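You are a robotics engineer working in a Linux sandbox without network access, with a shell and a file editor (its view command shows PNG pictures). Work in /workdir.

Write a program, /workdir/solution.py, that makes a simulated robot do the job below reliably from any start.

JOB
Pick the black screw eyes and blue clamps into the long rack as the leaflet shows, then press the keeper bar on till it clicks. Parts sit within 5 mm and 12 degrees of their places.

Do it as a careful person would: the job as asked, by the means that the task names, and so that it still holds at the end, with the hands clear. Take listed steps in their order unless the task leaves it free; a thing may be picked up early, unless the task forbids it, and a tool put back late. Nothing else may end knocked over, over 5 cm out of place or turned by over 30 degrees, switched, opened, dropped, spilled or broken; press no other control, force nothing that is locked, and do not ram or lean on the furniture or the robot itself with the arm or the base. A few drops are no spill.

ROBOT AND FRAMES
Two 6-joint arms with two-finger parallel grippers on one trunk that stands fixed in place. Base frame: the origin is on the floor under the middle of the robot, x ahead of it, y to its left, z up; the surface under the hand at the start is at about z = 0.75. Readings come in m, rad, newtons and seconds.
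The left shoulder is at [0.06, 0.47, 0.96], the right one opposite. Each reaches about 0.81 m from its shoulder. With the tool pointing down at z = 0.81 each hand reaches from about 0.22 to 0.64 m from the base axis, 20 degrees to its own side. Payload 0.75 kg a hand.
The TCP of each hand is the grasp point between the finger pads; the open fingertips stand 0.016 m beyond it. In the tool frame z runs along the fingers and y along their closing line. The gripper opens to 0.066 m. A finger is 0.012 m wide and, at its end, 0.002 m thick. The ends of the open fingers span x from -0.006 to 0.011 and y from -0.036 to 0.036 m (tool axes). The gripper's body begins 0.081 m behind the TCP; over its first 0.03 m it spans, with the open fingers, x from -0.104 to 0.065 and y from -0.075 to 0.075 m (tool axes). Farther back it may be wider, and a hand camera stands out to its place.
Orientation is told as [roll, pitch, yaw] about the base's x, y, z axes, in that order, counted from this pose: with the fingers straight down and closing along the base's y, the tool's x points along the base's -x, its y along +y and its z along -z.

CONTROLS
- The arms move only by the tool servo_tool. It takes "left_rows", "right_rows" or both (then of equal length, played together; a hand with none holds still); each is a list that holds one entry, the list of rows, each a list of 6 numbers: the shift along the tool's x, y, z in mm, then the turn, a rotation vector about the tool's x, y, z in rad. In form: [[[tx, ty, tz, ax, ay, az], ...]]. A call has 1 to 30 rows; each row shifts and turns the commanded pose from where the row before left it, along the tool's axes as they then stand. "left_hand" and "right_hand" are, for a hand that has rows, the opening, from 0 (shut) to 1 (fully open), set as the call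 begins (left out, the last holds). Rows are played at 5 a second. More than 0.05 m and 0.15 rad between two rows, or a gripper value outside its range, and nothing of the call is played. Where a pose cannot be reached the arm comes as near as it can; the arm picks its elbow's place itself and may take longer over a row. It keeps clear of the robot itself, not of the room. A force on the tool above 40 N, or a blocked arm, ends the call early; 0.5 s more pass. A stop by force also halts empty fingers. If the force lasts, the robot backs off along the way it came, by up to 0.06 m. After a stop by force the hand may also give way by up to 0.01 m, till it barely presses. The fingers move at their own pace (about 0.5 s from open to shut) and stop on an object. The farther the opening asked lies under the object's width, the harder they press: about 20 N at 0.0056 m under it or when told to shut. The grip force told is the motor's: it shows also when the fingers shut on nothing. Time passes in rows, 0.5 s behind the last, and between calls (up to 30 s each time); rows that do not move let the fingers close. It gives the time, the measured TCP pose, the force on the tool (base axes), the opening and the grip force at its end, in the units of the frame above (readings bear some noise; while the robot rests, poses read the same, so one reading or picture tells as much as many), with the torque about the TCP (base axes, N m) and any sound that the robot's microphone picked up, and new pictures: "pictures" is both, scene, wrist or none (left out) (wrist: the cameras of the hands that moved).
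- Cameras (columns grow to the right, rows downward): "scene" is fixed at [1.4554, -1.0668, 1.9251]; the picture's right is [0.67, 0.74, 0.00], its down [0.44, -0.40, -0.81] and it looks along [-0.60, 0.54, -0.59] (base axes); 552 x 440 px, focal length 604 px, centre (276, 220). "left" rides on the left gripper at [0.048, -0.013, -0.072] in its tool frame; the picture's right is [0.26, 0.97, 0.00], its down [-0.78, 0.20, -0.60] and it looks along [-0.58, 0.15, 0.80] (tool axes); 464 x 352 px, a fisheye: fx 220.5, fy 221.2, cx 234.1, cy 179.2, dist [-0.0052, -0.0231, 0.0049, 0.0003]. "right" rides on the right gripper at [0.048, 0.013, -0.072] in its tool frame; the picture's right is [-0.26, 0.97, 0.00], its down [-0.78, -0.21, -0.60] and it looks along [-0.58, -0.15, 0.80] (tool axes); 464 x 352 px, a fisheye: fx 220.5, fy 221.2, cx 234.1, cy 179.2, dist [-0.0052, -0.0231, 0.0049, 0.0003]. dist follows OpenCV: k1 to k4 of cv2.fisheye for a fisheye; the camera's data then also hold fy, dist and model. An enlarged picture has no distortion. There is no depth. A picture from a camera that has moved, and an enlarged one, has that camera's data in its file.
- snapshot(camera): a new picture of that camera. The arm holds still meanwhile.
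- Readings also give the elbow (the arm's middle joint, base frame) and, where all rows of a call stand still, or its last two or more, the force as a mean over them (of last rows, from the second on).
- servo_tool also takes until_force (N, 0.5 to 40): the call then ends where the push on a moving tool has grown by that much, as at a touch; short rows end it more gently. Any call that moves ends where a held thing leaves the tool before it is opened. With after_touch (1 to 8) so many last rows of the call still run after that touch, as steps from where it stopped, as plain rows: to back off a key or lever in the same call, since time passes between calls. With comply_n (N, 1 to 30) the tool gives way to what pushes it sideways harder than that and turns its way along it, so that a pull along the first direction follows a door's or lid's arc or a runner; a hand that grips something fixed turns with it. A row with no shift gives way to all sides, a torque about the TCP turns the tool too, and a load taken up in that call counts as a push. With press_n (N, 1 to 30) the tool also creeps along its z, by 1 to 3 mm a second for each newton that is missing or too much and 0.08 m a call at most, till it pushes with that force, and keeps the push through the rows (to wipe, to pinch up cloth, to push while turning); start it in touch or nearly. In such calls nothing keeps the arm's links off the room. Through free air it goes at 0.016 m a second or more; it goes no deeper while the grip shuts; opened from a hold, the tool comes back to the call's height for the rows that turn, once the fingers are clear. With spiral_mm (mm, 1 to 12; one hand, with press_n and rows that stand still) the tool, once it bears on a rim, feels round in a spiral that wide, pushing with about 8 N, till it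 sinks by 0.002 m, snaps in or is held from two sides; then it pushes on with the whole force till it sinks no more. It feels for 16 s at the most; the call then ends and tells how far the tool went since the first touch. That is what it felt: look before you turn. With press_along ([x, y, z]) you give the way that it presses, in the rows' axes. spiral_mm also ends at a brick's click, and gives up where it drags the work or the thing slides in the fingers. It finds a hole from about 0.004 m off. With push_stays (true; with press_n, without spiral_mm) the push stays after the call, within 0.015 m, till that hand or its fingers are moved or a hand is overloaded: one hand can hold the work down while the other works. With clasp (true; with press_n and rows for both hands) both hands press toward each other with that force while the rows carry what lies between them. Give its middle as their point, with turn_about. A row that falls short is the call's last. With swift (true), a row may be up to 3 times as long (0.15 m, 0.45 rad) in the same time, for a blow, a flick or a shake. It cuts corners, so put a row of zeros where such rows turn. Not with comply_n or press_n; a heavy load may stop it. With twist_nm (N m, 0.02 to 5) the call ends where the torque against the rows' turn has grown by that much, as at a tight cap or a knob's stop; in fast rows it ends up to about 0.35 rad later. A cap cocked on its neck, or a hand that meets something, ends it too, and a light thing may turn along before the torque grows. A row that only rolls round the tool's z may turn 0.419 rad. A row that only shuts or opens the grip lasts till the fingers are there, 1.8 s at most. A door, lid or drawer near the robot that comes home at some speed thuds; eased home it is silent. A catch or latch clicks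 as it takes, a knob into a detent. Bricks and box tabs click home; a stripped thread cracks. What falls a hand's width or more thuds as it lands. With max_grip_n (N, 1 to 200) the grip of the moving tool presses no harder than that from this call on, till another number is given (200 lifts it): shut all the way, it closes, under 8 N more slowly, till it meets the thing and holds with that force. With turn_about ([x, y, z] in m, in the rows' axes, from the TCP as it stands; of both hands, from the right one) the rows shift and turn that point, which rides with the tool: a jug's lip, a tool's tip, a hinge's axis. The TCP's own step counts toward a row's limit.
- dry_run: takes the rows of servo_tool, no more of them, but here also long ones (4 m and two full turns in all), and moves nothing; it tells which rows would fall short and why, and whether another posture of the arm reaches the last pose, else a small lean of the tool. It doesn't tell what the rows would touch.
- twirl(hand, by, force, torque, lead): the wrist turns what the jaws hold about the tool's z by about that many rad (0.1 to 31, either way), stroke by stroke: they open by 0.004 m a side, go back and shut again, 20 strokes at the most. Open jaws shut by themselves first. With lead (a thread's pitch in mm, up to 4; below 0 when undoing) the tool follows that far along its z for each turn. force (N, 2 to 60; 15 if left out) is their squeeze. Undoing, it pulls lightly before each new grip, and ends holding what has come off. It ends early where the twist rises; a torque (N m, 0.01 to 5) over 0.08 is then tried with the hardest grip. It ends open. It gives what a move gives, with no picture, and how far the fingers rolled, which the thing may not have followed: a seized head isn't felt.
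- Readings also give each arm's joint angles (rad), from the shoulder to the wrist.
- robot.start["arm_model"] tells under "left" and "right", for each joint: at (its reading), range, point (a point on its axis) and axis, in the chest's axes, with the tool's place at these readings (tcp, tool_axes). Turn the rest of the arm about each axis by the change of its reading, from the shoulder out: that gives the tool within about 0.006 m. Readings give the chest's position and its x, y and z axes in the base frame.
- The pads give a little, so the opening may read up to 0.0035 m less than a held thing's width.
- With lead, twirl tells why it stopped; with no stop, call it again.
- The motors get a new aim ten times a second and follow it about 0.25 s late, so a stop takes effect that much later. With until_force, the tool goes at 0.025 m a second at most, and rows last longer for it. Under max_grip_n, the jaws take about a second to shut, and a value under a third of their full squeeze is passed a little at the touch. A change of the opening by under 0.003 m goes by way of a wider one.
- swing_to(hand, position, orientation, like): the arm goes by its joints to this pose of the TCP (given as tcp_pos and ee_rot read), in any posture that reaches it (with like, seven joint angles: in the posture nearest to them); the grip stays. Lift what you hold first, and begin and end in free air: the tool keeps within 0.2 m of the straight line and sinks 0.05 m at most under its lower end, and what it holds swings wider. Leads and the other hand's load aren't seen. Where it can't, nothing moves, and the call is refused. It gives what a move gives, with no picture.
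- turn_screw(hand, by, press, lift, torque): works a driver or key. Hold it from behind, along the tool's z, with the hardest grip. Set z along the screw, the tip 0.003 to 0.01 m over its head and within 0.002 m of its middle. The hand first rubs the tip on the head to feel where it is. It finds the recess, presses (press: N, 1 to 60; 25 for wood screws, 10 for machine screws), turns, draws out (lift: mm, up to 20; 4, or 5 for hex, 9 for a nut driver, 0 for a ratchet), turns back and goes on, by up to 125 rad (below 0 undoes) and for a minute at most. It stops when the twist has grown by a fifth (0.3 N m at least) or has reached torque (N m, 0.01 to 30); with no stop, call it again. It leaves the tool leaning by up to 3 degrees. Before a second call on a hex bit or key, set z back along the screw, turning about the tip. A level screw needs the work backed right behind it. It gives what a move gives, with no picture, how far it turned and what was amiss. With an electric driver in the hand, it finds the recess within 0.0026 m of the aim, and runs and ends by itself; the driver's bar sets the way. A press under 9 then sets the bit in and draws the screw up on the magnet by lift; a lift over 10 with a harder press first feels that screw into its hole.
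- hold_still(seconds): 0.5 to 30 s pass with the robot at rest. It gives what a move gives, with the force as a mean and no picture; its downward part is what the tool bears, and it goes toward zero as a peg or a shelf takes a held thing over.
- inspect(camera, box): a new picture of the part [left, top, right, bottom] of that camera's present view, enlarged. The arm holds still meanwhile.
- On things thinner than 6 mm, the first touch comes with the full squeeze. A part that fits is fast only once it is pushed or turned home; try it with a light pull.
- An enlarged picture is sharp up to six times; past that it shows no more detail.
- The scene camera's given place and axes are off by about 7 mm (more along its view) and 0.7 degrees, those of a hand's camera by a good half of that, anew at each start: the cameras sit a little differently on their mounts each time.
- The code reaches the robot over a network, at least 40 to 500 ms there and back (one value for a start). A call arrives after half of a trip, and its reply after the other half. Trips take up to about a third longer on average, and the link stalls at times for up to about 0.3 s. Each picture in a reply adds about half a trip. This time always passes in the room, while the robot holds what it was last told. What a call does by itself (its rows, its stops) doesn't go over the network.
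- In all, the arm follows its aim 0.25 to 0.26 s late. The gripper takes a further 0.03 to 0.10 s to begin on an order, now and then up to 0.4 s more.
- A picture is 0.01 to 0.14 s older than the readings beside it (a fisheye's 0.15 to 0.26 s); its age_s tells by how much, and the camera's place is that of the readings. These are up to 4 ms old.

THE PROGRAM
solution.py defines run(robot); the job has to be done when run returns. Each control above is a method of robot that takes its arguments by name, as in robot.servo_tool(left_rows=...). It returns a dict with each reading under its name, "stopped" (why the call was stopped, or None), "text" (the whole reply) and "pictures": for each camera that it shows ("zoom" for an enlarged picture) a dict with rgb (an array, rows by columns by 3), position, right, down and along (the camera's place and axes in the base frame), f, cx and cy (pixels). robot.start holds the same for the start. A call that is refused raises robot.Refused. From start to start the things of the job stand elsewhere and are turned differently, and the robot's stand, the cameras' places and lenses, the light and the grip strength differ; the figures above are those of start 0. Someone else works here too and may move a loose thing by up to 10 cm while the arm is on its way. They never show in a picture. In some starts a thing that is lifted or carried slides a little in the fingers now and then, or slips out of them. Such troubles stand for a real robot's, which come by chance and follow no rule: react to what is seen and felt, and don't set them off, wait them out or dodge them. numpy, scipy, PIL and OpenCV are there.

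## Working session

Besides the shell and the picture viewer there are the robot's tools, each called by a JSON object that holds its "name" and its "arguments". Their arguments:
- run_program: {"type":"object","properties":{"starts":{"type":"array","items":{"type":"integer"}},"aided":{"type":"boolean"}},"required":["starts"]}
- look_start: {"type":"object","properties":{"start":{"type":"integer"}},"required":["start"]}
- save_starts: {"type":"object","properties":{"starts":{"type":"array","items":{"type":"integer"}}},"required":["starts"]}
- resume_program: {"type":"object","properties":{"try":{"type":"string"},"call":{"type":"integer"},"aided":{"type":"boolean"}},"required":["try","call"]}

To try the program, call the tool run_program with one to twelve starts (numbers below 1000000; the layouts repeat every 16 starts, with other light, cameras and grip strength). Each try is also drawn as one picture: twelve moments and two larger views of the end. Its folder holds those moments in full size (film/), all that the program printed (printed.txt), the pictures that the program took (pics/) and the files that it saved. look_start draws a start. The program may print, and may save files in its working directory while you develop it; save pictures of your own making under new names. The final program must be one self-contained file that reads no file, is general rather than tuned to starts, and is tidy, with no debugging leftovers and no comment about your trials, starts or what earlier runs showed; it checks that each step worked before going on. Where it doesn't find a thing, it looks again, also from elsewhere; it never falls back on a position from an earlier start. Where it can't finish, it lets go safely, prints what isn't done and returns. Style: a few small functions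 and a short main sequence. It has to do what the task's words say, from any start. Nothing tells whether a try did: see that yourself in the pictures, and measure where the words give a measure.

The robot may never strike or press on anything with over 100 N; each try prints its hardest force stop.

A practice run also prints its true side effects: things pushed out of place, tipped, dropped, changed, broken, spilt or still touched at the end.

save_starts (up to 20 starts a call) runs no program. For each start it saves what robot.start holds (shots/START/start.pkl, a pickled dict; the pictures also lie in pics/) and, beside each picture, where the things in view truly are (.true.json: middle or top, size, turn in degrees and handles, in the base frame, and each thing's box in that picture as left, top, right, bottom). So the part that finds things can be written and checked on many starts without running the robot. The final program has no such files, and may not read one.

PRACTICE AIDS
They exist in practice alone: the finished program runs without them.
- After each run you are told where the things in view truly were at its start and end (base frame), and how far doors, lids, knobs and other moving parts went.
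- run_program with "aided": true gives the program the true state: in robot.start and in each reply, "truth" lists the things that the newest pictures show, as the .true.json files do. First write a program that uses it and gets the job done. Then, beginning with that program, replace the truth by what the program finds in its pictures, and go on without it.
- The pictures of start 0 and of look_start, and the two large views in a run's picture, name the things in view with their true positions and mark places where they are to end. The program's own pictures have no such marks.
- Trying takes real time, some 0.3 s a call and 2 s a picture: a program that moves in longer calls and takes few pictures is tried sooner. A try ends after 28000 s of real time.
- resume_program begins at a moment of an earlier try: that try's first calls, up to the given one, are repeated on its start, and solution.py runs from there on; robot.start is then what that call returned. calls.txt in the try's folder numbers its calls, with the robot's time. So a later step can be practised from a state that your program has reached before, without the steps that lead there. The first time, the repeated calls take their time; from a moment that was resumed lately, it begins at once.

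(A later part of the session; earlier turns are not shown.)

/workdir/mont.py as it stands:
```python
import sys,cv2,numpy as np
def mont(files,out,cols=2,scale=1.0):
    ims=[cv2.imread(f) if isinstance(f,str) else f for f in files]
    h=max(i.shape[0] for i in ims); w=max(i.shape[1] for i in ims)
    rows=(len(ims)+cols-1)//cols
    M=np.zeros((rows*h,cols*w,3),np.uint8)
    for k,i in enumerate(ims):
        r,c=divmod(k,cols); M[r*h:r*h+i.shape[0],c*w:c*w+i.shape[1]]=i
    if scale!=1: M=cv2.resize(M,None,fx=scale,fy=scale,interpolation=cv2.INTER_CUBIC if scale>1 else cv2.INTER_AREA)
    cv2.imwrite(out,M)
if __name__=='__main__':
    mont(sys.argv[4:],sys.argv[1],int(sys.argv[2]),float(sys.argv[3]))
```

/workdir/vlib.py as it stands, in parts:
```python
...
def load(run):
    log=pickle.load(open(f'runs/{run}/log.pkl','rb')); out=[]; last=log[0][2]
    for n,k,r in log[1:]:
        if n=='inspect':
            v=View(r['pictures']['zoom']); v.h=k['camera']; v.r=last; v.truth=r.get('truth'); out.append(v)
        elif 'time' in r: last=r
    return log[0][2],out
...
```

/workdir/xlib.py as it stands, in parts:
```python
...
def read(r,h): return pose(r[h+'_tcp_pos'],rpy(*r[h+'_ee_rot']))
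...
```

```bash
cd /workdir; ls; cat xlib.py
```

```text
an1.py
an2.py
an3.py
an4.py
an5.py
an6.py
an7.py
e1.py
e2.py
e3.py
e4.py
e5.py
mont.py
pics
runs
shots
solution.py
start0
tmp
vlib.py
xlib.py
import numpy as np, pickle
from scipy.spatial.transform import Rotation as Rot
DOWN=np.diag([-1.,1,-1])
def pose(p,R):
    T=np.eye(4);T[:3,:3]=R;T[:3,3]=p;return T
def rpy(r,p,y): return Rot.from_euler('xyz',[r,p,y]).as_matrix()@DOWN
def read(r,h): return pose(r[h+'_tcp_pos'],rpy(*r[h+'_ee_rot']))
def rows_between(A,B,step=0.03,turn=0.12):
    D=np.linalg.inv(A)@B
    rv=Rot.from_matrix(D[:3,:3]).as_rotvec()
    n=int(max(1,np.ceil(np.linalg.norm(D[:3,3])/step),np.ceil(np.linalg.norm(rv)/turn)))
    return [list(Rot.from_rotvec(-rv*i/n).apply(D[:3,3]/n)*1000)+list(rv/n) for i in range(n)]
def err(A,B):
    return np.round(np.r_[(B[:3,3]-A[:3,3])*1000,np.degrees(Rot.from_matrix(B[:3,:3]@A[:3,:3].T).as_rotvec())],2)
class Rec:
    def __init__(s,robot): s.robot=robot; s.log=[('start',{},robot.start)]; s.start=robot.start; s.Refused=robot.Refused
    def __getattr__(s,n):
        def f(**k):
            r=getattr(s.robot,n)(**k); s.log.append((n,k,r)); return r
        return f
    def save(s,name='log.pkl'): pickle.dump(s.log,open(name,'wb'))
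class Arm:
    def __init__(s,robot,h): s.robot=robot;s.h=h;s.r=robot.start;s.cmd=read(s.r,h)
    @property
    def T(s): return read(s.r,s.h)
    def go(s,T,hand=None,step=0.03,still=0,**k):
        rows=rows_between(s.cmd,T,step)+[[0.]*6]*still
        if hand is not None: k[s.h+'_hand']=hand
        for i in range(0,len(rows),30):
            s.r=s.robot.servo_tool(**{s.h+'_rows':[[[float(v) for v in r] for r in rows[i:i+30]]]},**k)
        s.cmd=T.copy()
        return s.r
J=[0,1,3,4,5,6]
class Kin:
    def __init__(s,start,h):
        m=start['arm_model'][h]; C=np.array(start['chest axes']).T; c=np.array(start['chest position'])
        s.at=np.array(m['at'])[J]; s.rng=np.array(m['range'])[J]
        s.pt=np.array(m['point'])[J]@C.T+c; s.ax=np.array(m['axis'])[J]@C.T; s.ax/=np.linalg.norm(s.ax,axis=1)[:,None]
        s.T0=pose(C@m['tcp']+c,Rot.from_matrix(C@np.array(m['tool_axes']).T).as_matrix())
    def fk(s,q,jac=False):
        T=np.eye(4);A=[];P=[]
        Rs=Rot.from_rotvec(s.ax*(q-s.at)[:,None]).as_matrix()
        for R,p,a in zip(Rs,s.pt,s.ax):
            A.append(T[:3,:3]@a);P.append(T[:3,:3]@p+T[:3,3])
            T=T@pose(p-R@p,R)
        T=T@s.T0
        if not jac: return T
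        A=np.array(A);P=np.array(P)
        return T,np.c_[np.cross(A,T[:3,3]-P),A].T
    def ik(s,G,q):
        q=np.array(q,float)
        for i in range(50):
            T,Jm=s.fk(q,True)
            e=np.r_[G[:3,3]-T[:3,3],Rot.from_matrix(G[:3,:3]@T[:3,:3].T).as_rotvec()]
            if np.abs(e).max()<1e-6: break
            d=np.linalg.solve(Jm.T@Jm+1e-5*np.eye(6),Jm.T@e)
            q+=d*min(1,0.4/np.abs(d).max())
        return q
def joints(r,h): return np.array(r[h+'_joint angles'])[J]
def zoom(robot,A,P):
    p=robot.start['pictures'][A.h]; X=np.linalg.inv(read(robot.start,A.h))@pose(p['position'],np.c_[p['right'],p['down'],p['along']])
    C=np.linalg.inv(A.T@X); Y=np.array(P)@C[:3,:3].T+C[:3,3]; n=Y[:,:2]/Y[:,2:]
    c=np.array([n.min(0),n.max(0)]); r=np.linalg.norm(c,axis=1,keepdims=True); uv=c/r*np.arctan(r)*p['f']+[p['cx'],p['cy']]
    return robot.inspect(camera=A.h,box=np.clip(uv,0,[464,352]).round().astype(int).ravel().tolist())
def cube(c,r): return np.array(c)+r*np.vstack([np.eye(3),-np.eye(3)])
def szoom(robot,c,w=46):
    p=robot.start['pictures']['scene']; Y=(np.array(c)-p['position'])@np.c_[p['right'],p['down'],p['along']]; u,v=Y[:2]/Y[2]*p['f']+[p['cx'],p['cy']]
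    return robot.inspect(camera='scene',box=[int(max(0,u-w)),int(max(0,v-w*0.8)),int(min(552,u+w)),int(min(440,v+w*.8))])
```

```bash
cd /workdir; cat vlib.py; cat an4.py; cat an6.py; cat an5.py
```

```text
import cv2
from xlib import *
from scipy.optimize import least_squares
np.set_printoptions(suppress=True,linewidth=200,precision=3)
inv=np.linalg.inv
def unit(v): return v/np.linalg.norm(v,axis=-1,keepdims=True)
def apply(T,P): return np.asarray(P)@T[:3,:3].T+T[:3,3]
def twist(x): return pose(x[:3],Rot.from_rotvec(x[3:]).as_matrix())
def untwist(T): return np.r_[T[:3,3],Rot.from_matrix(T[:3,:3]).as_rotvec()]
DARK,BLUE,RACK,PALE=range(4)
def wire(points,radius,kind,out=(0,0,0),spread=-1,step=2.0):
    """rows: centre3 tangent3 out3 radius spread kind (mm in)"""
    P=np.array(points,float); rows=[]; rad=np.broadcast_to(radius,len(P))
    for a,b,ra,rb in zip(P[:-1],P[1:],rad[:-1],rad[1:]):
        n=max(1,round(np.linalg.norm(b-a)/step))
        for s in (np.arange(n)+0.5)/n:
            rows.append(np.r_[(a+s*(b-a))/1000,unit(b-a),out,(ra+s*(rb-ra))/1000,spread,kind])
    return np.array(rows)
def box(centre,size,radius,kind,step=2.0):
    h=np.array(size)/2-radius; rows=[]
    for i in range(3):
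        for a in (-1,1):
            for b in (-1,1):
                o=np.roll([0,a,b],i); e=np.eye(3)[i]
                rows.append(wire([centre+h*(o-e),centre+h*(o+e)],radius,kind,o/2**.5,0.707,step))
    return np.vstack(rows)
class View:
    def __init__(s,pic):
        s.rgb=pic['rgb']; s.f=pic['f']; s.c=np.array([pic['cx'],pic['cy']])-0.5
        s.told=pose(pic['position'],Rot.from_matrix(np.c_[pic['right'],pic['down'],pic['along']]).as_matrix())
        s.T=s.told
        s.smooth=cv2.GaussianBlur(pic['rgb'].astype(np.float32),(0,0),0.7); R,G,B=s.smooth.transpose(2,0,1)
        warm=(R-B>0.33*R)&(R-B>22); hue=(G-B)/np.maximum(R-B,1)
        rack=warm&(hue<0.47)&(hue>0.2)
        s.inside=np.stack([~warm&(R<110),(B-R>12)&(B>1.3*R),rack,~warm&(B>70)]).astype(np.float32)
        s.outside=np.stack([warm,warm,warm&~rack,warm]).astype(np.float32)
        s.signal=np.stack([B-R,B-R,2*(R+B*0.3-1.5*G),B-R])
    def project(s,P):
        Y=apply(inv(s.T),P); return Y[...,:2]/np.maximum(Y[...,2:],0.01)*s.f+s.c
    def rays(s,uv):
        uv=np.asarray(uv,float); return unit(np.concatenate([(uv-s.c)/s.f,np.ones(uv.shape[:-1]+(1,))],-1))@s.T[:3,:3].T
    def on_plane(s,uv,z):
        d=s.rays(uv); return s.T[:3,3]+d*((z-s.T[2,3])/np.minimum(d[...,2:],-1e-3))
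from scipy.ndimage import map_coordinates
def outline(model,T,view):
    eye=apply(inv(T),view.T[:3,3])
    n=np.cross(model[:,3:6],unit(model[:,:3]-eye)); size=np.linalg.norm(n,axis=1); n/=size[:,None]+1e-9
    m=np.vstack([model,model]); n=np.vstack([n,-n])
    keep=((n*m[:,6:9]).sum(1)>=m[:,10])&(np.r_[size,size]>0.25)
    m,n=m[keep],n[keep]
    return apply(T,m[:,:3]+n*m[:,9:10]),n@T[:3,:3].T,m[:,11],np.flatnonzero(keep)
def edges(view,P,N,kind,reach):
    """reach in m. returns found, offset (m) along N, m per px"""
    uv=view.project(P); Nc=N@view.T[:3,:3]; depth=(P-view.T[:3,3])@view.T[:3,2]
    d=unit(Nc[:,:2]); scale=depth/view.f*np.linalg.norm(Nc[:,:2],axis=1)
    ok=(depth>0.02)&(uv>3).all(1)&(uv<np.array(view.rgb.shape[1::-1])-4).all(1)
    span=np.clip(reach/np.maximum(scale,1e-5),2.5,40)
    L=int(span[ok].max(initial=3))+4; t=np.arange(-L,L+1)
    at=uv[:,None]+d[:,None]*t[:,None]
    R,G,B=cv2.remap(view.smooth,at.astype(np.float32),None,cv2.INTER_LINEAR).transpose(2,0,1)
    kind=kind[:,None]; warmth=R-B; hue=(G-B)/np.maximum(warmth,1)
    sig=np.where(kind==RACK,2*R+0.6*B-3*G,-warmth)
    I=lambda a:np.roll(a,2,1); O=lambda a:np.roll(a,-3,1)
    dull=I(warmth)<0.5*O(warmth)
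    match=np.select([kind==DARK,kind==BLUE,kind==PALE],[dull&(I(R)<0.85*O(R)),dull&(np.minimum(I(warmth),np.roll(warmth,3,1))<4),dull&(I(B)>O(B))],(I(hue)<np.minimum(0.48,O(hue)-0.07))&(I(warmth)>0.4*I(R))&(I(R)>0.6*O(R)))
    g=np.roll(sig,1,1)-np.roll(sig,-1,1)
    gate=match&O(warmth>np.maximum(0.25*R,15))&(np.abs(t)<=span[:,None])&(g>=np.roll(g,1,1))&(g>=np.roll(g,-1,1))&(g>5)
    score=gate*g*np.exp(-1.5*(t/span[:,None])**2)
    k=np.clip(score.argmax(1),1,2*L-1); i=np.arange(len(k))
    a,b,c=g[i,k-1],g[i,k],g[i,k+1]
    off=t[k]+np.clip(0.5*(a-c)/np.minimum(a-2*b+c,-1e-6),-.5,.5)
    return ok&(score[i,k]>0),off*scale,scale,ok
def fit(model,T,views,reaches=(0.02,0.012,0.008,0.005,0.003,0.002,0.0015),sigma=(0.05,)*3+(0.2,)*3):
    T0=T; W=np.diag(1/np.array(sigma)**2)
    for reach in reaches:
        A=[];b=[];sc=[];tot=0
        for v in views:
            P,N,kind,_=outline(model,T,v); f,off,scale,ok=edges(v,P,N,kind,reach); tot+=ok.sum()
            p=apply(inv(T),P[f]); n=N[f]@T[:3,:3]
            A.append(np.c_[n,np.cross(p,n)]); b.append(off[f]); sc.append(scale[f])
        A=np.vstack(A);b=np.concatenate(b);sc=np.hypot(np.concatenate(sc),0.0003)
        x=np.zeros(6); e=untwist(inv(T0)@T)
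        for c in (1,0.5,0.25,0.2):
            w=1/(1+((b-A@x)/np.maximum(c*reach,0.5*sc))**2)/sc**2
            H=A.T@(A*w[:,None]); x=np.linalg.solve(H+W,A.T@(w*b)-W@e)
        T=T@twist(x)
    good=np.abs(b-A@x)<sc
    return T,H,good.sum(),good.sum()/max(1,len(good))
def draw(view,items,sc=1.0):
    im=cv2.resize(view.rgb[...,::-1].copy(),None,fx=sc,fy=sc,interpolation=cv2.INTER_CUBIC)
    for model,T in items:
        P,N,kind,_=outline(model,T,view); f,off,scale,ok=edges(view,P,N,kind,0.0015)
        for u,g,o in zip(view.project(P),f&(np.abs(off)<np.hypot(scale,0.0003)),ok):
            if o: cv2.circle(im,tuple(np.round(((u+0.5)*sc-0.5)*16).astype(int).tolist()),14,(0,255,0) if g else (255,0,255),-1,cv2.LINE_AA,4)
    return im
def rack_model(px=25,py=86,pitch=47,L=330,Wd=100,r=1.0,pr=4):
    return np.vstack([box(np.array([0,0,-3]),(Wd,L,6),r,RACK,4)]+[wire([(px,py+k*pitch,24),(px,py+k*pitch,47)],pr,PALE) for k in (-1,0,1)])
def load(run):
    log=pickle.load(open(f'runs/{run}/log.pkl','rb')); out=[]; last=log[0][2]
    for n,k,r in log[1:]:
        if n=='inspect':
            v=View(r['pictures']['zoom']); v.h=k['camera']; v.r=last; v.truth=r.get('truth'); out.append(v)
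        elif 'time' in r: last=r
    return log[0][2],out
def find_rack(v):
    n,lab,st,_=cv2.connectedComponentsWithStats(cv2.morphologyEx(v.inside[RACK].astype(np.uint8),cv2.MORPH_OPEN,np.ones((3,3))))
    k=1+st[1:,4].argmax(); P=v.on_plane(np.argwhere(lab==k)[:,::-1],0.767)
    return P
from vlib import *
from mont import mont
def ring(c,R,r,kind,n=12):
    a=np.arange(n)*2*np.pi/n; o=np.c_[np.cos(a),np.sin(a),0*a]
    return np.c_[(c+R*o)/1000,np.cross([0,0,1],o),(o+[0,0,1])/2**.5,np.tile([r/1000,0.707,kind],(n,1))]
M0=np.vstack([rack_model()]+[ring(np.array([25,86+47*k,48]),2.5,1.5,PALE) for k in (-1,0,1)])
def rack(g):
    M=M0.copy(); p=M[:,11]==RACK
    M[p,0]*=1+g[0]/100; M[p,1]*=1+g[1]/330
    k=np.round((M[~p,1]-0.086)/0.047)
    M[~p,0]+=g[2]/1000; M[~p,1]+=(g[3]+k*g[4])/1000; M[~p,2]+=g[5]/1000; M[~p,9]+=g[6]/1000
    return M
def grav(K,q):
    F,Jm=K.fk(q,True); return (Jm[:3].T+np.cross(Jm[3:].T,-0.12*F[:3,2]))[:,2]
def camera(K,x,v): return K.fk(v.q+x[:6]+x[12:18]*v.g+x[18:24]*(v.q-[.8,.6,1,0,1.3,0]))@v.X@twist(x[6:12])
SIG=np.array([[.03]*6,[.004]*3+[.007]*3,[.03,.03,.03,.3,.3,.3],[.02]*6]).ravel()
if __name__=='__main__':
  res=pickle.load(open('tmp/res.pkl','rb')); cal={}
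  for run,h in (('007_start14','left'),('007_start14','right'),('007_start7','left'),('007_start7','right'),('007_start8','left'),('007_start8','right')):
    st,V=load(run); W=res[run,0][8]; K=Kin(st,h)
    for i,v in enumerate(V): v.T=res[run,i][2]; v.good=res[run,i][4]>100 and res[run,i][5]>0.9
    V=[v for v in V if v.h==h and v.good]; extra=[]
    if (run,h)==('007_start14','left'): extra=load('008_start14')[1][8:22]
    for v in V+extra:
        tool=read(v.r,h); v.q=K.ik(tool,joints(v.r,h)); v.g=grav(K,v.q); v.X=inv(K.fk(v.q))@v.told
    y=np.zeros(24+3+7+4); sig=np.r_[SIG,.001,.001,.007,[2]*7,0.02,0.02,0.5,1]; 
    def Wy(y): return W@twist(np.r_[y[24:26],0,0,0,y[26]])
    for it in range(3):
        if it==1: V+=extra
        C=[]
        for v in V:
            if it: 
                v.T=camera(K,y,v); T=fit(rack(y[27:34]),Wy(y),[v],(0.004,0.002),(0.002,)*3+(0.01,)*3)[0]; v.T=Wy(y)@inv(T)@v.T
            M=rack(y[27:34]); P,N,kind,idx=outline(M,Wy(y),v); f,off,scale,ok=edges(v,P,N,kind,0.0015); f&=np.abs(off)<2*np.hypot(scale,0.0003)
            Y=apply(inv(v.T),(P+N*off[:,None])[f]); C.append((idx[f]%len(M),N[f]@Wy(y)[:3,:3],Y/Y[:,2:],N[f]@v.T[:3,:3],kind[f]))
        def fun(y,split=False):
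            M=rack(y[27:34]); out=[]
            for v,(idx,n,Y,Nc,kind) in zip(V,C):
                Q=apply(inv(camera(K,y,v))@Wy(y),M[idx,:3]+n*M[idx,9:10]); Q=Q/Q[:,2:]
                out.append(((Q[:,:2]*(1+y[34:36])-Y[:,:2])*unit(Nc[:,:2])).sum(1)*v.f+y[36]*(kind==RACK)+y[37]*(kind==PALE))
            return out if split else np.r_[np.concatenate(out),y/sig]
        s=least_squares(fun,y,x_scale=sig,loss='soft_l1',f_scale=0.7,max_nfev=6); y=s.x
    print(run,h,'rms',np.sqrt(np.mean(s.fun**2)).round(3),'geom',y[27:34],'f',y[34:36]*100,'bias',y[36:])
    print('   ',np.round(y[:24].reshape(4,6)*1000,1).tolist())
    if extra: print(np.array([np.sqrt(np.mean(r**2)) for r in fun(y,True)]).round(2))
    cal[run,h]=(y,Wy(y))
  pickle.dump(cal,open('tmp/cal.pkl','wb'))
from an5 import *
def fingers(g,w):
    a1,a2,t,s1,s2,s3,s4,u3,u4,z=g; L=26; rows=[]
    tip=np.array([(a1,0,z),(a2,0,z),(a2,t,z),(a1,t,z)])+[0,w/2,0]
    up=tip+L*np.array([(s1,0,-1),(s2,0,-1),(s3,u3,-1),(s4,u4,-1)])
    o=np.array([(1,-1,0.3),(-1,-1,0.3),(-1,1,0.7),(1,1,0.7)]); e=np.array([(0,-1,1),(-1,0,1.3),(0,1,1.4),(1,0,1.3)])
    for s in (1,-1):
        m=np.array([1,s,1])
        for i in range(4):
            rows.append(wire([tip[i]*m,up[i]*m],0,DARK,unit(o[i]*m),0.65,np.linalg.norm(tip[i]-up[i])/16))
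            d=np.linalg.norm(tip[i]-tip[(i+1)%4])
            rows.append(wire([tip[i]*m,tip[(i+1)%4]*m],0,DARK,unit(e[i]*m),0.7,d/(1 if i%2 else 6)))
    return np.vstack(rows)
F=[];keys=list(cal)
for run in ['007_start14','007_start7','007_start8']:
    st,VV=load(run)
    for v in VV[25:28]+VV[55:58]:
        v.k=keys.index((run,v.h)); yy=cal[run,v.h][0]; prep(v,Kin(st,v.h),yy); v.X0=v.X@twist(yy[6:12]); v.w=v.r[v.h+'_gripper_width']*1000; F.append(v)
p=np.r_[7.5,-2,1,0.35,-0.19,-0.19,0.25,0.3,0.3,16,np.zeros(36)]; p0=p.copy()
sig=np.r_[1,1,0.5,[.05]*6,1,np.tile([.0005,.0005,.0005,.001,.001,.005],6)]
def camT(p,v): return twist(p[10+6*v.k:16+6*v.k])@v.X0
for reach in (0.003,0.003,0.002,0.002,0.001,0.001):
    C=[]
    for v in F:
        v.T=camT(p,v); M=fingers(p[:10],v.w); P,N,kind,idx=outline(M,np.eye(4),v); f,off,scale,ok=edges(v,P,N,kind,reach)
        Y=apply(inv(v.T),(P+N*off[:,None])[f]); C.append((idx[f]%len(M),Y/Y[:,2:],N[f]@v.T[:3,:3]))
    def fun(p):
        M=fingers(p[:10],0); out=[]; sgn=np.repeat([1,-1],len(M)//2)
        for v,(idx,Y,Nc) in zip(F,C):
            Q=apply(inv(camT(p,v)),M[idx,:3]+np.outer(sgn[idx],[0,v.w/2000,0])); Q=Q/Q[:,2:]
            out.append(((Q[:,:2]-Y[:,:2])*unit(Nc[:,:2])).sum(1)*v.f)
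        return np.r_[np.concatenate(out),(p-p0)/sig]
    s=least_squares(fun,p,x_scale=sig,loss='cauchy',f_scale=reach*600,max_nfev=10); p=s.x
print(len(s.fun),np.median(np.abs(s.fun)),p[:10]); print(p[10:].reshape(6,6)*1000)
ims=[draw(v,[(fingers(p[:10],v.w),np.eye(4))],1.2)[140:400] for v in (F[0],F[1],F[4])]
def eye_model():
    a=np.radians(np.linspace(-124,124,28)); ring=np.c_[12.85*np.cos(a),12.85*np.sin(a),0*a]
    return np.vstack([wire(np.vstack([[-22,-0.6,0],ring,[-22,0.6,0]]),2.75,DARK),wire([(-25,0,0),(-32,0,0),(-34,0,0),(-61,0,0),(-66,0,0)],[2.75,2.75,2.5,2.5,0.8],DARK)])
def slab(points,radius,kind,step):
    P=np.array(points,float)
    return np.vstack([wire([a,b],radius,kind,np.cross(unit(b-a),[0,1,0]),0,step) for a,b in zip(P[:-1],P[1:])])
def clamp_model(g=(25.3,24.6,4.3,3,1.6,14.7,8.5)):
    rows=[]; back,front,h,c,r,ang,yo=g
    for s in (1,-1):
        R=Rot.from_euler('z',-s*ang,degrees=True).as_matrix()
        for P in ([(-3,0,-h),(c-back,0,-h),(0.3*c-back,0,0.3*c-h),(-back,0,c-h)],[(17.5,0,h),(front-c,0,h),(front-0.3*c,0,h-0.3*c),(front,0,h-c)]):
            b=slab(np.vstack([P,np.array(P)[::-1]*[1,1,-1]]),r,BLUE,1.5)
            for j in (0,3,6): b[:,j:j+3]=b[:,j:j+3]@R.T
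            b[:,1]+=s*yo/1000; rows.append(b)
    return np.vstack(rows)
ims2=[]
for M,T0,vs in ((eye_model(),flat(0.319,-0.006,0.764,240)@twist([0.0254,0,0,0,0,0]),V[:4]),(clamp_model(),flat(0.273,0.083,0.767,-148)@twist([0.0005,-0.0078,0,0,0,0]),V[4:8])):
    for sub in [[v] for v in vs]+[vs]:
        T,H,n,q=fit(M,T0,sub,(0.004,0.003,0.002,0.001,0.001)); print(untwist(inv(T0)@T)*[1000,1000,1000,57.3,57.3,57.3],n,round(q,2))
    ims2+=[draw(v,[(M,T)],1.2) for v in vs[:3] if M[0,11]==BLUE]
cv2.imwrite('tmp/a.png',np.vstack([np.hstack(ims),np.hstack(ims2)[100:520]]))
from an4 import *
cal=pickle.load(open('tmp/cal.pkl','rb')); y,W=cal['007_start14','left']
st,V=load('008_start14'); K=Kin(st,'left')
def prep(v,K,y):
    tool=read(v.r,v.h); v.q=K.ik(tool,joints(v.r,v.h)); v.g=grav(K,v.q); v.X=inv(K.fk(v.q))@v.told; v.T=camera(K,y,v)
for v in V[:22]: prep(v,K,y)
RM=rack([0,0,1,2,0,0,-0.3])
for v in V[8:22]:
    T=fit(RM,W,[v],(0.004,0.002,0.0015),(0.002,)*3+(0.005,)*3)[0]; v.T=W@inv(T)@v.T
def rect(v,T,z,x0,x1,y0,y1,sc=8,grid=10):
    xs=np.arange(x1,x0,-1/sc);ys=np.arange(y1,y0,-1/sc)
    X,Y=np.meshgrid(xs,ys,indexing='ij')
    uv=v.project(apply(T,np.c_[X.ravel(),Y.ravel(),np.full(X.size,z)]/1000)).reshape(*X.shape,2).astype(np.float32)
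    im=cv2.remap(v.rgb[...,::-1].copy(),uv[...,0],uv[...,1],cv2.INTER_CUBIC); im=cv2.convertScaleAbs(im,alpha=1.3)
    o=im.copy()
    for x in range(int(np.ceil(x0/grid))*grid,int(x1)+1,grid):
        r=int((x1-x)*sc); cv2.line(o,(0,r),(im.shape[1],r),(255,255,255),1)
        for m in (o,im): cv2.putText(m,str(x),(0,r-2),0,0.4,(255,255,255),1)
    for y in range(int(np.ceil(y0/grid))*grid,int(y1)+1,grid):
        c=int((y1-y)*sc); cv2.line(o,(c,0),(c,im.shape[0]),(255,255,255),1)
        for m in (o,im): cv2.putText(m,str(y),(c+2,12),0,0.4,(255,255,255),1)
    return cv2.addWeighted(im,0.7,o,0.3,0)
def flat(x,y,z,yaw): return pose([x,y,z],Rot.from_euler('z',yaw,degrees=True).as_matrix())
if __name__=='__main__':
    a=np.hstack([rect(V[0],flat(0.319,-0.006,0.764,240),0,-50,50,-25,25,7,5),rect(V[4],flat(0.273,0.083,0.767,-148),0,-35,35,-35,15,10,5),rect(V[15],W,4,-55,15,-105,-35,10,5)])
    cv2.imwrite('tmp/a.png',a)
    cv2.imwrite('tmp/b.png',np.hstack([rect(V[8],W,8,-45,-15,20,160,5),rect(V[20],W,4,-55,-25,-170,10,5)]))
```

View /workdir/start0/pics/000_scene.png

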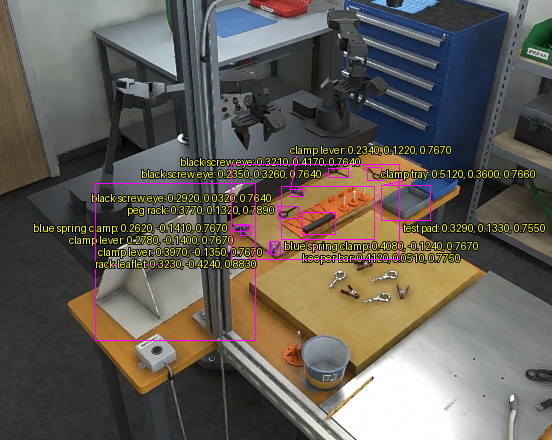

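```bash
cd /workdir; ls runs runs/008_start14 runs/008_start14/pics | head -100; cat shots/0/*.true.json 2>/dev/null | head -150; ls shots/0 shots/0/*; cat e4.py; cat e3.py
```

```text
runs:
002_start2
003_start2
004_start0
005_start0
006_start14
007_start14
007_start7
007_start8
008_start14
009_start0
009_start14

runs/008_start14:
calls.txt
film
film.png
log.pkl
pics
printed.txt
solution.py

runs/008_start14/pics:
000_left.json
000_left.png
000_right.json
000_right.png
000_scene.json
000_scene.png
004_zoom.json
004_zoom.png
006_zoom.json
006_zoom.png
009_zoom.json
009_zoom.png
011_zoom.json
011_zoom.png
014_zoom.json
014_zoom.png
016_zoom.json
016_zoom.png
019_zoom.json
019_zoom.png
021_zoom.json
021_zoom.png
027_zoom.json
027_zoom.png
031_zoom.json
031_zoom.png
035_zoom.json
035_zoom.png
039_zoom.json
039_zoom.png
043_zoom.json
043_zoom.png
047_zoom.json
047_zoom.png
051_zoom.json
051_zoom.png
055_zoom.json
055_zoom.png
059_zoom.json
059_zoom.png
063_zoom.json
063_zoom.png
066_zoom.json
066_zoom.png
070_zoom.json
070_zoom.png
074_zoom.json
074_zoom.png
078_zoom.json
078_zoom.png
080_zoom.json
080_zoom.png
083_zoom.json
083_zoom.png
085_zoom.json
085_zoom.png
087_zoom.json
087_zoom.png
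088_zoom.json
088_zoom.png
091_zoom.json
091_zoom.png
092_zoom.json
092_zoom.png
shots/0/start.pkl

shots/0:
pics
start.pkl

shots/0/pics:
000_left.json
000_left.png
000_left.true.json
000_right.json
000_right.png
000_right.true.json
000_scene.json
000_scene.png
000_scene.true.json
def run(robot):
    robot=Rec(robot)
    A=Arm(robot,'left'); B=Arm(robot,'right'); B.go(pose([0.2,-0.27,1.1],rpy(0,0,0.6)))
    for c,r,back in (([0.319,-0.006,0.764],0.05,0.035),([0.273,0.088,0.767],0.04,0.035)):
        for yaw,off,z in ((0,0.03,0.05),(-0.7,-0.03,0.04),(1.0,-0.02,0.04),(1.9,0.025,0.05)) if c[0]>0.3 else ((0,0.03,0.045),(-0.6,-0.03,0.035),(0.9,-0.02,0.035),(0.3,-0.05,0.03)):
            R=rpy(0,0,yaw); A.go(pose(np.array(c)-R@[off,0,z],R),still=3); zoom(robot,A,cube(c,r))
    A.go(pose([0.4,0.1,0.9],rpy(0,0,0)))
    for c,r in (([0.43,0.1,0.78],0.09),([0.41,-0.04,0.77],0.085)):
        for yaw,off,z in ((0,0.01,0.09),(0,-0.05,0.08),(1.2,-0.03,0.09),(-1.3,-0.03,0.09),(-2.2,-0.01,0.09),(-3.1,-0.02,0.08),(-3.1,0.02,0.09)):
            R=Rot.from_rotvec([-0.1,-0.1,0]).as_matrix()@rpy(0,0,yaw)
            A.go(pose(A.cmd[:3,3]+[0,0,0.02],rpy(0,0,-1)))
            A.go(pose(np.array(c)-R@[off,0,z],R),still=3); zoom(robot,A,cube(c,r))
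    for yaw in (-2.4,-0.83,0.74):
        A.go(pose([0.45,0.1,0.86],rpy(0,0,yaw)),hand=0.4,still=2); szoom(robot,[0.45,0.1,0.9],60)
    n=np.array([-0.67,0.74,0])
    for yaw in (0.74,-0.83):
        R=Rot.from_rotvec(-0.75*n).as_matrix()@rpy(0,0,yaw)
        A.go(pose([0.5,0.14,0.9],R),still=2); szoom(robot,A.T[:3,3]-0.03*R[:,2],50); szoom(robot,A.T[:3,3]-0.1*R[:,2],150)
    robot.save()
def run(robot):
    robot=Rec(robot)
    rng=np.random.default_rng(0)
    rack=np.array([t for t in robot.start['truth'] if t['name']=='peg rack'][0]['centre'])
    arms={h:Arm(robot,h) for h in ('left','right')}
    park={'left':pose([0.3,0.45,1.05],rpy(0,0,0)),'right':pose([0.2,-0.27,1.08],rpy(0,0,0.6))}
    arms['right'].go(park['right'])
    for h,sg in (('left',1),('right',-1)):
        A=arms[h]; K=Kin(robot.start,h); q=joints(A.r,h); n=0
        A.go(pose([0.35,0.1*sg,1.03],rpy(0,0.2,0)),still=1)
        robot.inspect(camera=h,box=[0,0,464,352])
        while n<24:
            p=np.array([rng.uniform(0.3,0.55),rng.uniform(-0.15,0.35),rng.uniform(0.86,0.98)])
            T=pose(p,Rot.from_rotvec(np.r_[rng.normal(0,0.2,2),0]).as_matrix()@rpy(0,0,rng.uniform(-2.2,2.2)))
            qn=K.ik(T,q)
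            if np.abs(err(K.fk(qn),T)).max()>0.1 or (qn<K.rng[:,0]+0.1).any() or (qn>K.rng[:,1]-0.1).any() or qn[2]<0.4: continue
            d=T[:3,:3].T@(rack-p)-[0.048,0,-0.072]; d/=np.linalg.norm(d)
            if d@[-0.2,0,0.98]<0.85 or abs(qn[5]-q[5])>2.2: continue
            A.go(T,still=2); q=qn; n+=1
            robot.inspect(camera=h,box=[30,0,434,260])
        A.go(pose([rack[0]-0.1,rack[1]+0.0,0.86],rpy(0,0,sg*-1.5)),still=1)
        for o in (1,0.6,0.3,0.1,0):
            A.go(A.cmd,hand=o,still=4)
            robot.inspect(camera=h,box=[100,60,368,300])
        A.go(pose([0.35,0.1*sg,1.03],rpy(0,0,0)),hand=1)
        A.go(park[h])
    robot.save()
```

```bash
cd /workdir; python mont.py tmp/a.png 3 1.0 runs/008_start14/pics/{004,014,027,055,063,085}_zoom.png; python - <<'E'
import pickle,json
s=pickle.load(open('shots/0/start.pkl','rb'))
print(s.keys()); print(s['arm_model'])
print({k:(v if k!='rgb' else v.shape) for k,v in s['pictures']['left'].items()})
print(open('shots/0/pics/000_scene.true.json').read()[:3000])
E
```

```text
dict_keys(['stopped', 'text', 'time', 'left_tcp_pos', 'left_ee_rot', 'left_contact_force', 'left_wrist_torque', 'left_gripper_width', 'left_grasp_force', 'left_joint angles', 'left_elbow', 'right_tcp_pos', 'right_ee_rot', 'right_contact_force', 'right_wrist_torque', 'right_gripper_width', 'right_grasp_force', 'right_joint angles', 'right_elbow', 'chest position', 'chest axes', 'pictures', 'arm_model'])
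{'left': {'at': [0.68958, 0.06528, 0.0, 1.44793, -0.00052, 1.64934, 0.68801], 'range': [[-3.05433, 3.05433], [-1.81514, 1.22173], [0.0, 0.0], [0.03491, 3.10669], [-3.05433, 3.05433], [-1.8326, 2.19911], [-3.05433, 3.05433]], 'point': [[0.06, 0.47, -0.048], [0.06, 0.47, 0.0], [0.06, 0.47, 0.0], [0.1209, 0.4197, 0.2955], [0.275, 0.2927, 0.307], [0.352, 0.2292, 0.3127], [0.3503, 0.2306, 0.208]], 'axis': [[0.0, 0.0, -1.0], [0.6363, 0.7715, 0.0], [0.0, 0.0, 0.0], [0.6363, 0.7715, 0.0], [-0.7702, 0.6352, -0.0575], [0.6362, 0.7715, 0.0006], [0.0159, -0.0138, 0.9998]], 'slides': [False, False, False, False, False, False, False], 'tcp': [0.3489, 0.2319, 0.113], 'tool_axes': [[-0.9999, 0.0007, 0.0151], [0.0009, 0.9999, 0.0138], [-0.0151, 0.0138, -0.9998]]}, 'right': {'at': [1.05994, 0.31329, 0.0, 1.18438, -0.0014, 1.66382, 1.05348], 'range': [[-3.05433, 3.05433], [-1.81514, 1.22173], [0.0, 0.0], [0.03491, 3.10669], [-3.05433, 3.05433], [-1.8326, 2.19911], [-3.05433, 3.05433]], 'point': [[0.06, -0.47, -0.0481], [0.06, -0.47, 0.0], [0.06, -0.47, 0.0], [0.1329, -0.34, 0.2671], [0.2304, -0.166, 0.2817], [0.2792, -0.079, 0.289], [0.2783, -0.0808, 0.1843]], 'axis': [[0.0, 0.0, 1.0], [-0.8723, 0.489, 0.0], [0.0, 0.0, 0.0], [-0.8723, 0.489, 0.0], [0.4877, 0.87, 0.0731], [-0.8722, 0.4891, -0.0013], [-0.0085, -0.0179, -0.9998]], 'slides': [False, False, False, False, False, False, False], 'tcp': [0.2776, -0.0826, 0.0893], 'tool_axes': [[-1.0, -0.0054, 0.0078], [-0.0055, 0.9998, -0.0179], [-0.0077, -0.0179, -0.9998]]}}
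{'position': array([0.3018, 0.2186, 1.1463]), 'right': array([-0.2544,  0.967 ,  0.019 ]), 'down': array([0.7848, 0.1949, 0.5882]), 'along': array([ 0.5651,  0.1645, -0.8085]), 'f': 220.5, 'cx': 234.1, 'cy': 179.2, 'fy': 221.2, 'dist': array([-0.0052, -0.0231,  0.0049,  0.0003]), 'model': 'fisheye', 'age_s': 0.199, 'rgb': (352, 464, 3)}
{"time_s": 0.0, "things": [{"name": "peg rack", "centre": [0.377, 0.132, 0.789], "size": [0.33, 0.1, 0.056], "yaw": -91.0, "tilt": 0, "foot_top_z": [0.761, 0.817], "box": [281, 186, 374, 239]}, {"name": "black screw eye", "centre": [0.321, 0.417, 0.764], "size": [0.085, 0.036, 0.009], "yaw": 160.0, "tilt": 1, "foot_top_z": [0.759, 0.769], "box": [367, 167, 381, 180]}, {"name": "black screw eye", "centre": [0.235, 0.326, 0.764], "size": [0.085, 0.036, 0.009], "yaw": 9.0, "tilt": 0, "foot_top_z": [0.76, 0.769], "box": [328, 168, 348, 177]}, {"name": "black screw eye", "centre": [0.292, 0.032, 0.764], "size": [0.085, 0.036, 0.009], "yaw": 91.0, "tilt": 0, "foot_top_z": [0.76, 0.769], "box": [278, 206, 298, 218]}, {"name": "blue spring clamp", "centre": [0.262, -0.141, 0.767], "size": [0.051, 0.017, 0.012], "yaw": 89.0, "tilt": 0, "foot_top_z": [0.761, 0.773], "box": [234, 224, 249, 231]}, {"name": "blue spring clamp", "centre": [0.233, 0.138, 0.767], "size": [0.051, 0.017, 0.012], "yaw": 0.0, "tilt": 0, "foot_top_z": [0.761, 0.773]}, {"name": "blue spring clamp", "centre": [0.408, -0.124, 0.767], "size": [0.051, 0.017, 0.012], "yaw": -45.0, "tilt": 0, "foot_top_z": [0.761, 0.773], "box": [271, 241, 280, 254]}, {"name": "keeper bar", "centre": [0.412, 0.051, 0.775], "size": [0.125, 0.018, 0.016], "yaw": -91.0, "tilt": 0, "foot_top_z": [0.767, 0.783], "box": [302, 212, 335, 234]}, {"name": "clamp lever", "centre": [0.278, -0.14, 0.767], "handles":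 [[0.285, -0.16, 0.767]], "moves": "turns", "axis": [0.0, 0.0, -1.0], "pivot": [0.27, -0.137, 0.767], "now": -0.0, "shut_open": [0.0, 27.0], "box": [240, 225, 250, 235]}, {"name": "clamp lever", "centre": [0.397, -0.135, 0.767], "handles": [[0.378, -0.127, 0.767]], "moves": "turns", "axis": [0.0, 0.0, -1.0], "pivot": [0.405, -0.132, 0.767], "now": -0.0, "shut_open": [0.0, 27.0], "box": [269, 241, 275, 254]}, {"name": "test pad", "centre": [0.329, 0.133, 0.755], "size": [0.56, 0.22, 0.011], "yaw": -91.0, "tilt": 0, "foot_top_z": [0.75, 0.761], "box": [231, 164, 399, 259]}, {"name": "clamp lever", "centre": [0.234, 0.122, 0.767], "handles": [[0.215, 0.114, 0.767]], "moves": "turns", "axis": [0.0, 0.0, -1.0], "pivot": [0.237, 0.129, 0.767], "now": -0.0, "shut_open": [0.0, 27.0], "box": [290, 189, 303, 196]}, {"name": "clamp tray", "centre": [0.512, 0.36, 0.766], "size": [0.14, 0.1, 0.032], "yaw": -90.0, "tilt": 0, "foot_top_z": [0.75, 0.782], "box": [381, 185, 430, 220]}, {"name": "rack leaflet", "centre": [0.323, -0.424, 0.883], "size": [0.42, 0.193, 0.265], "yaw": -86.0, "tilt": 0, "foot_top_z": [0.75, 1.015], "box": [95, 183, 255, 340]}]}
```

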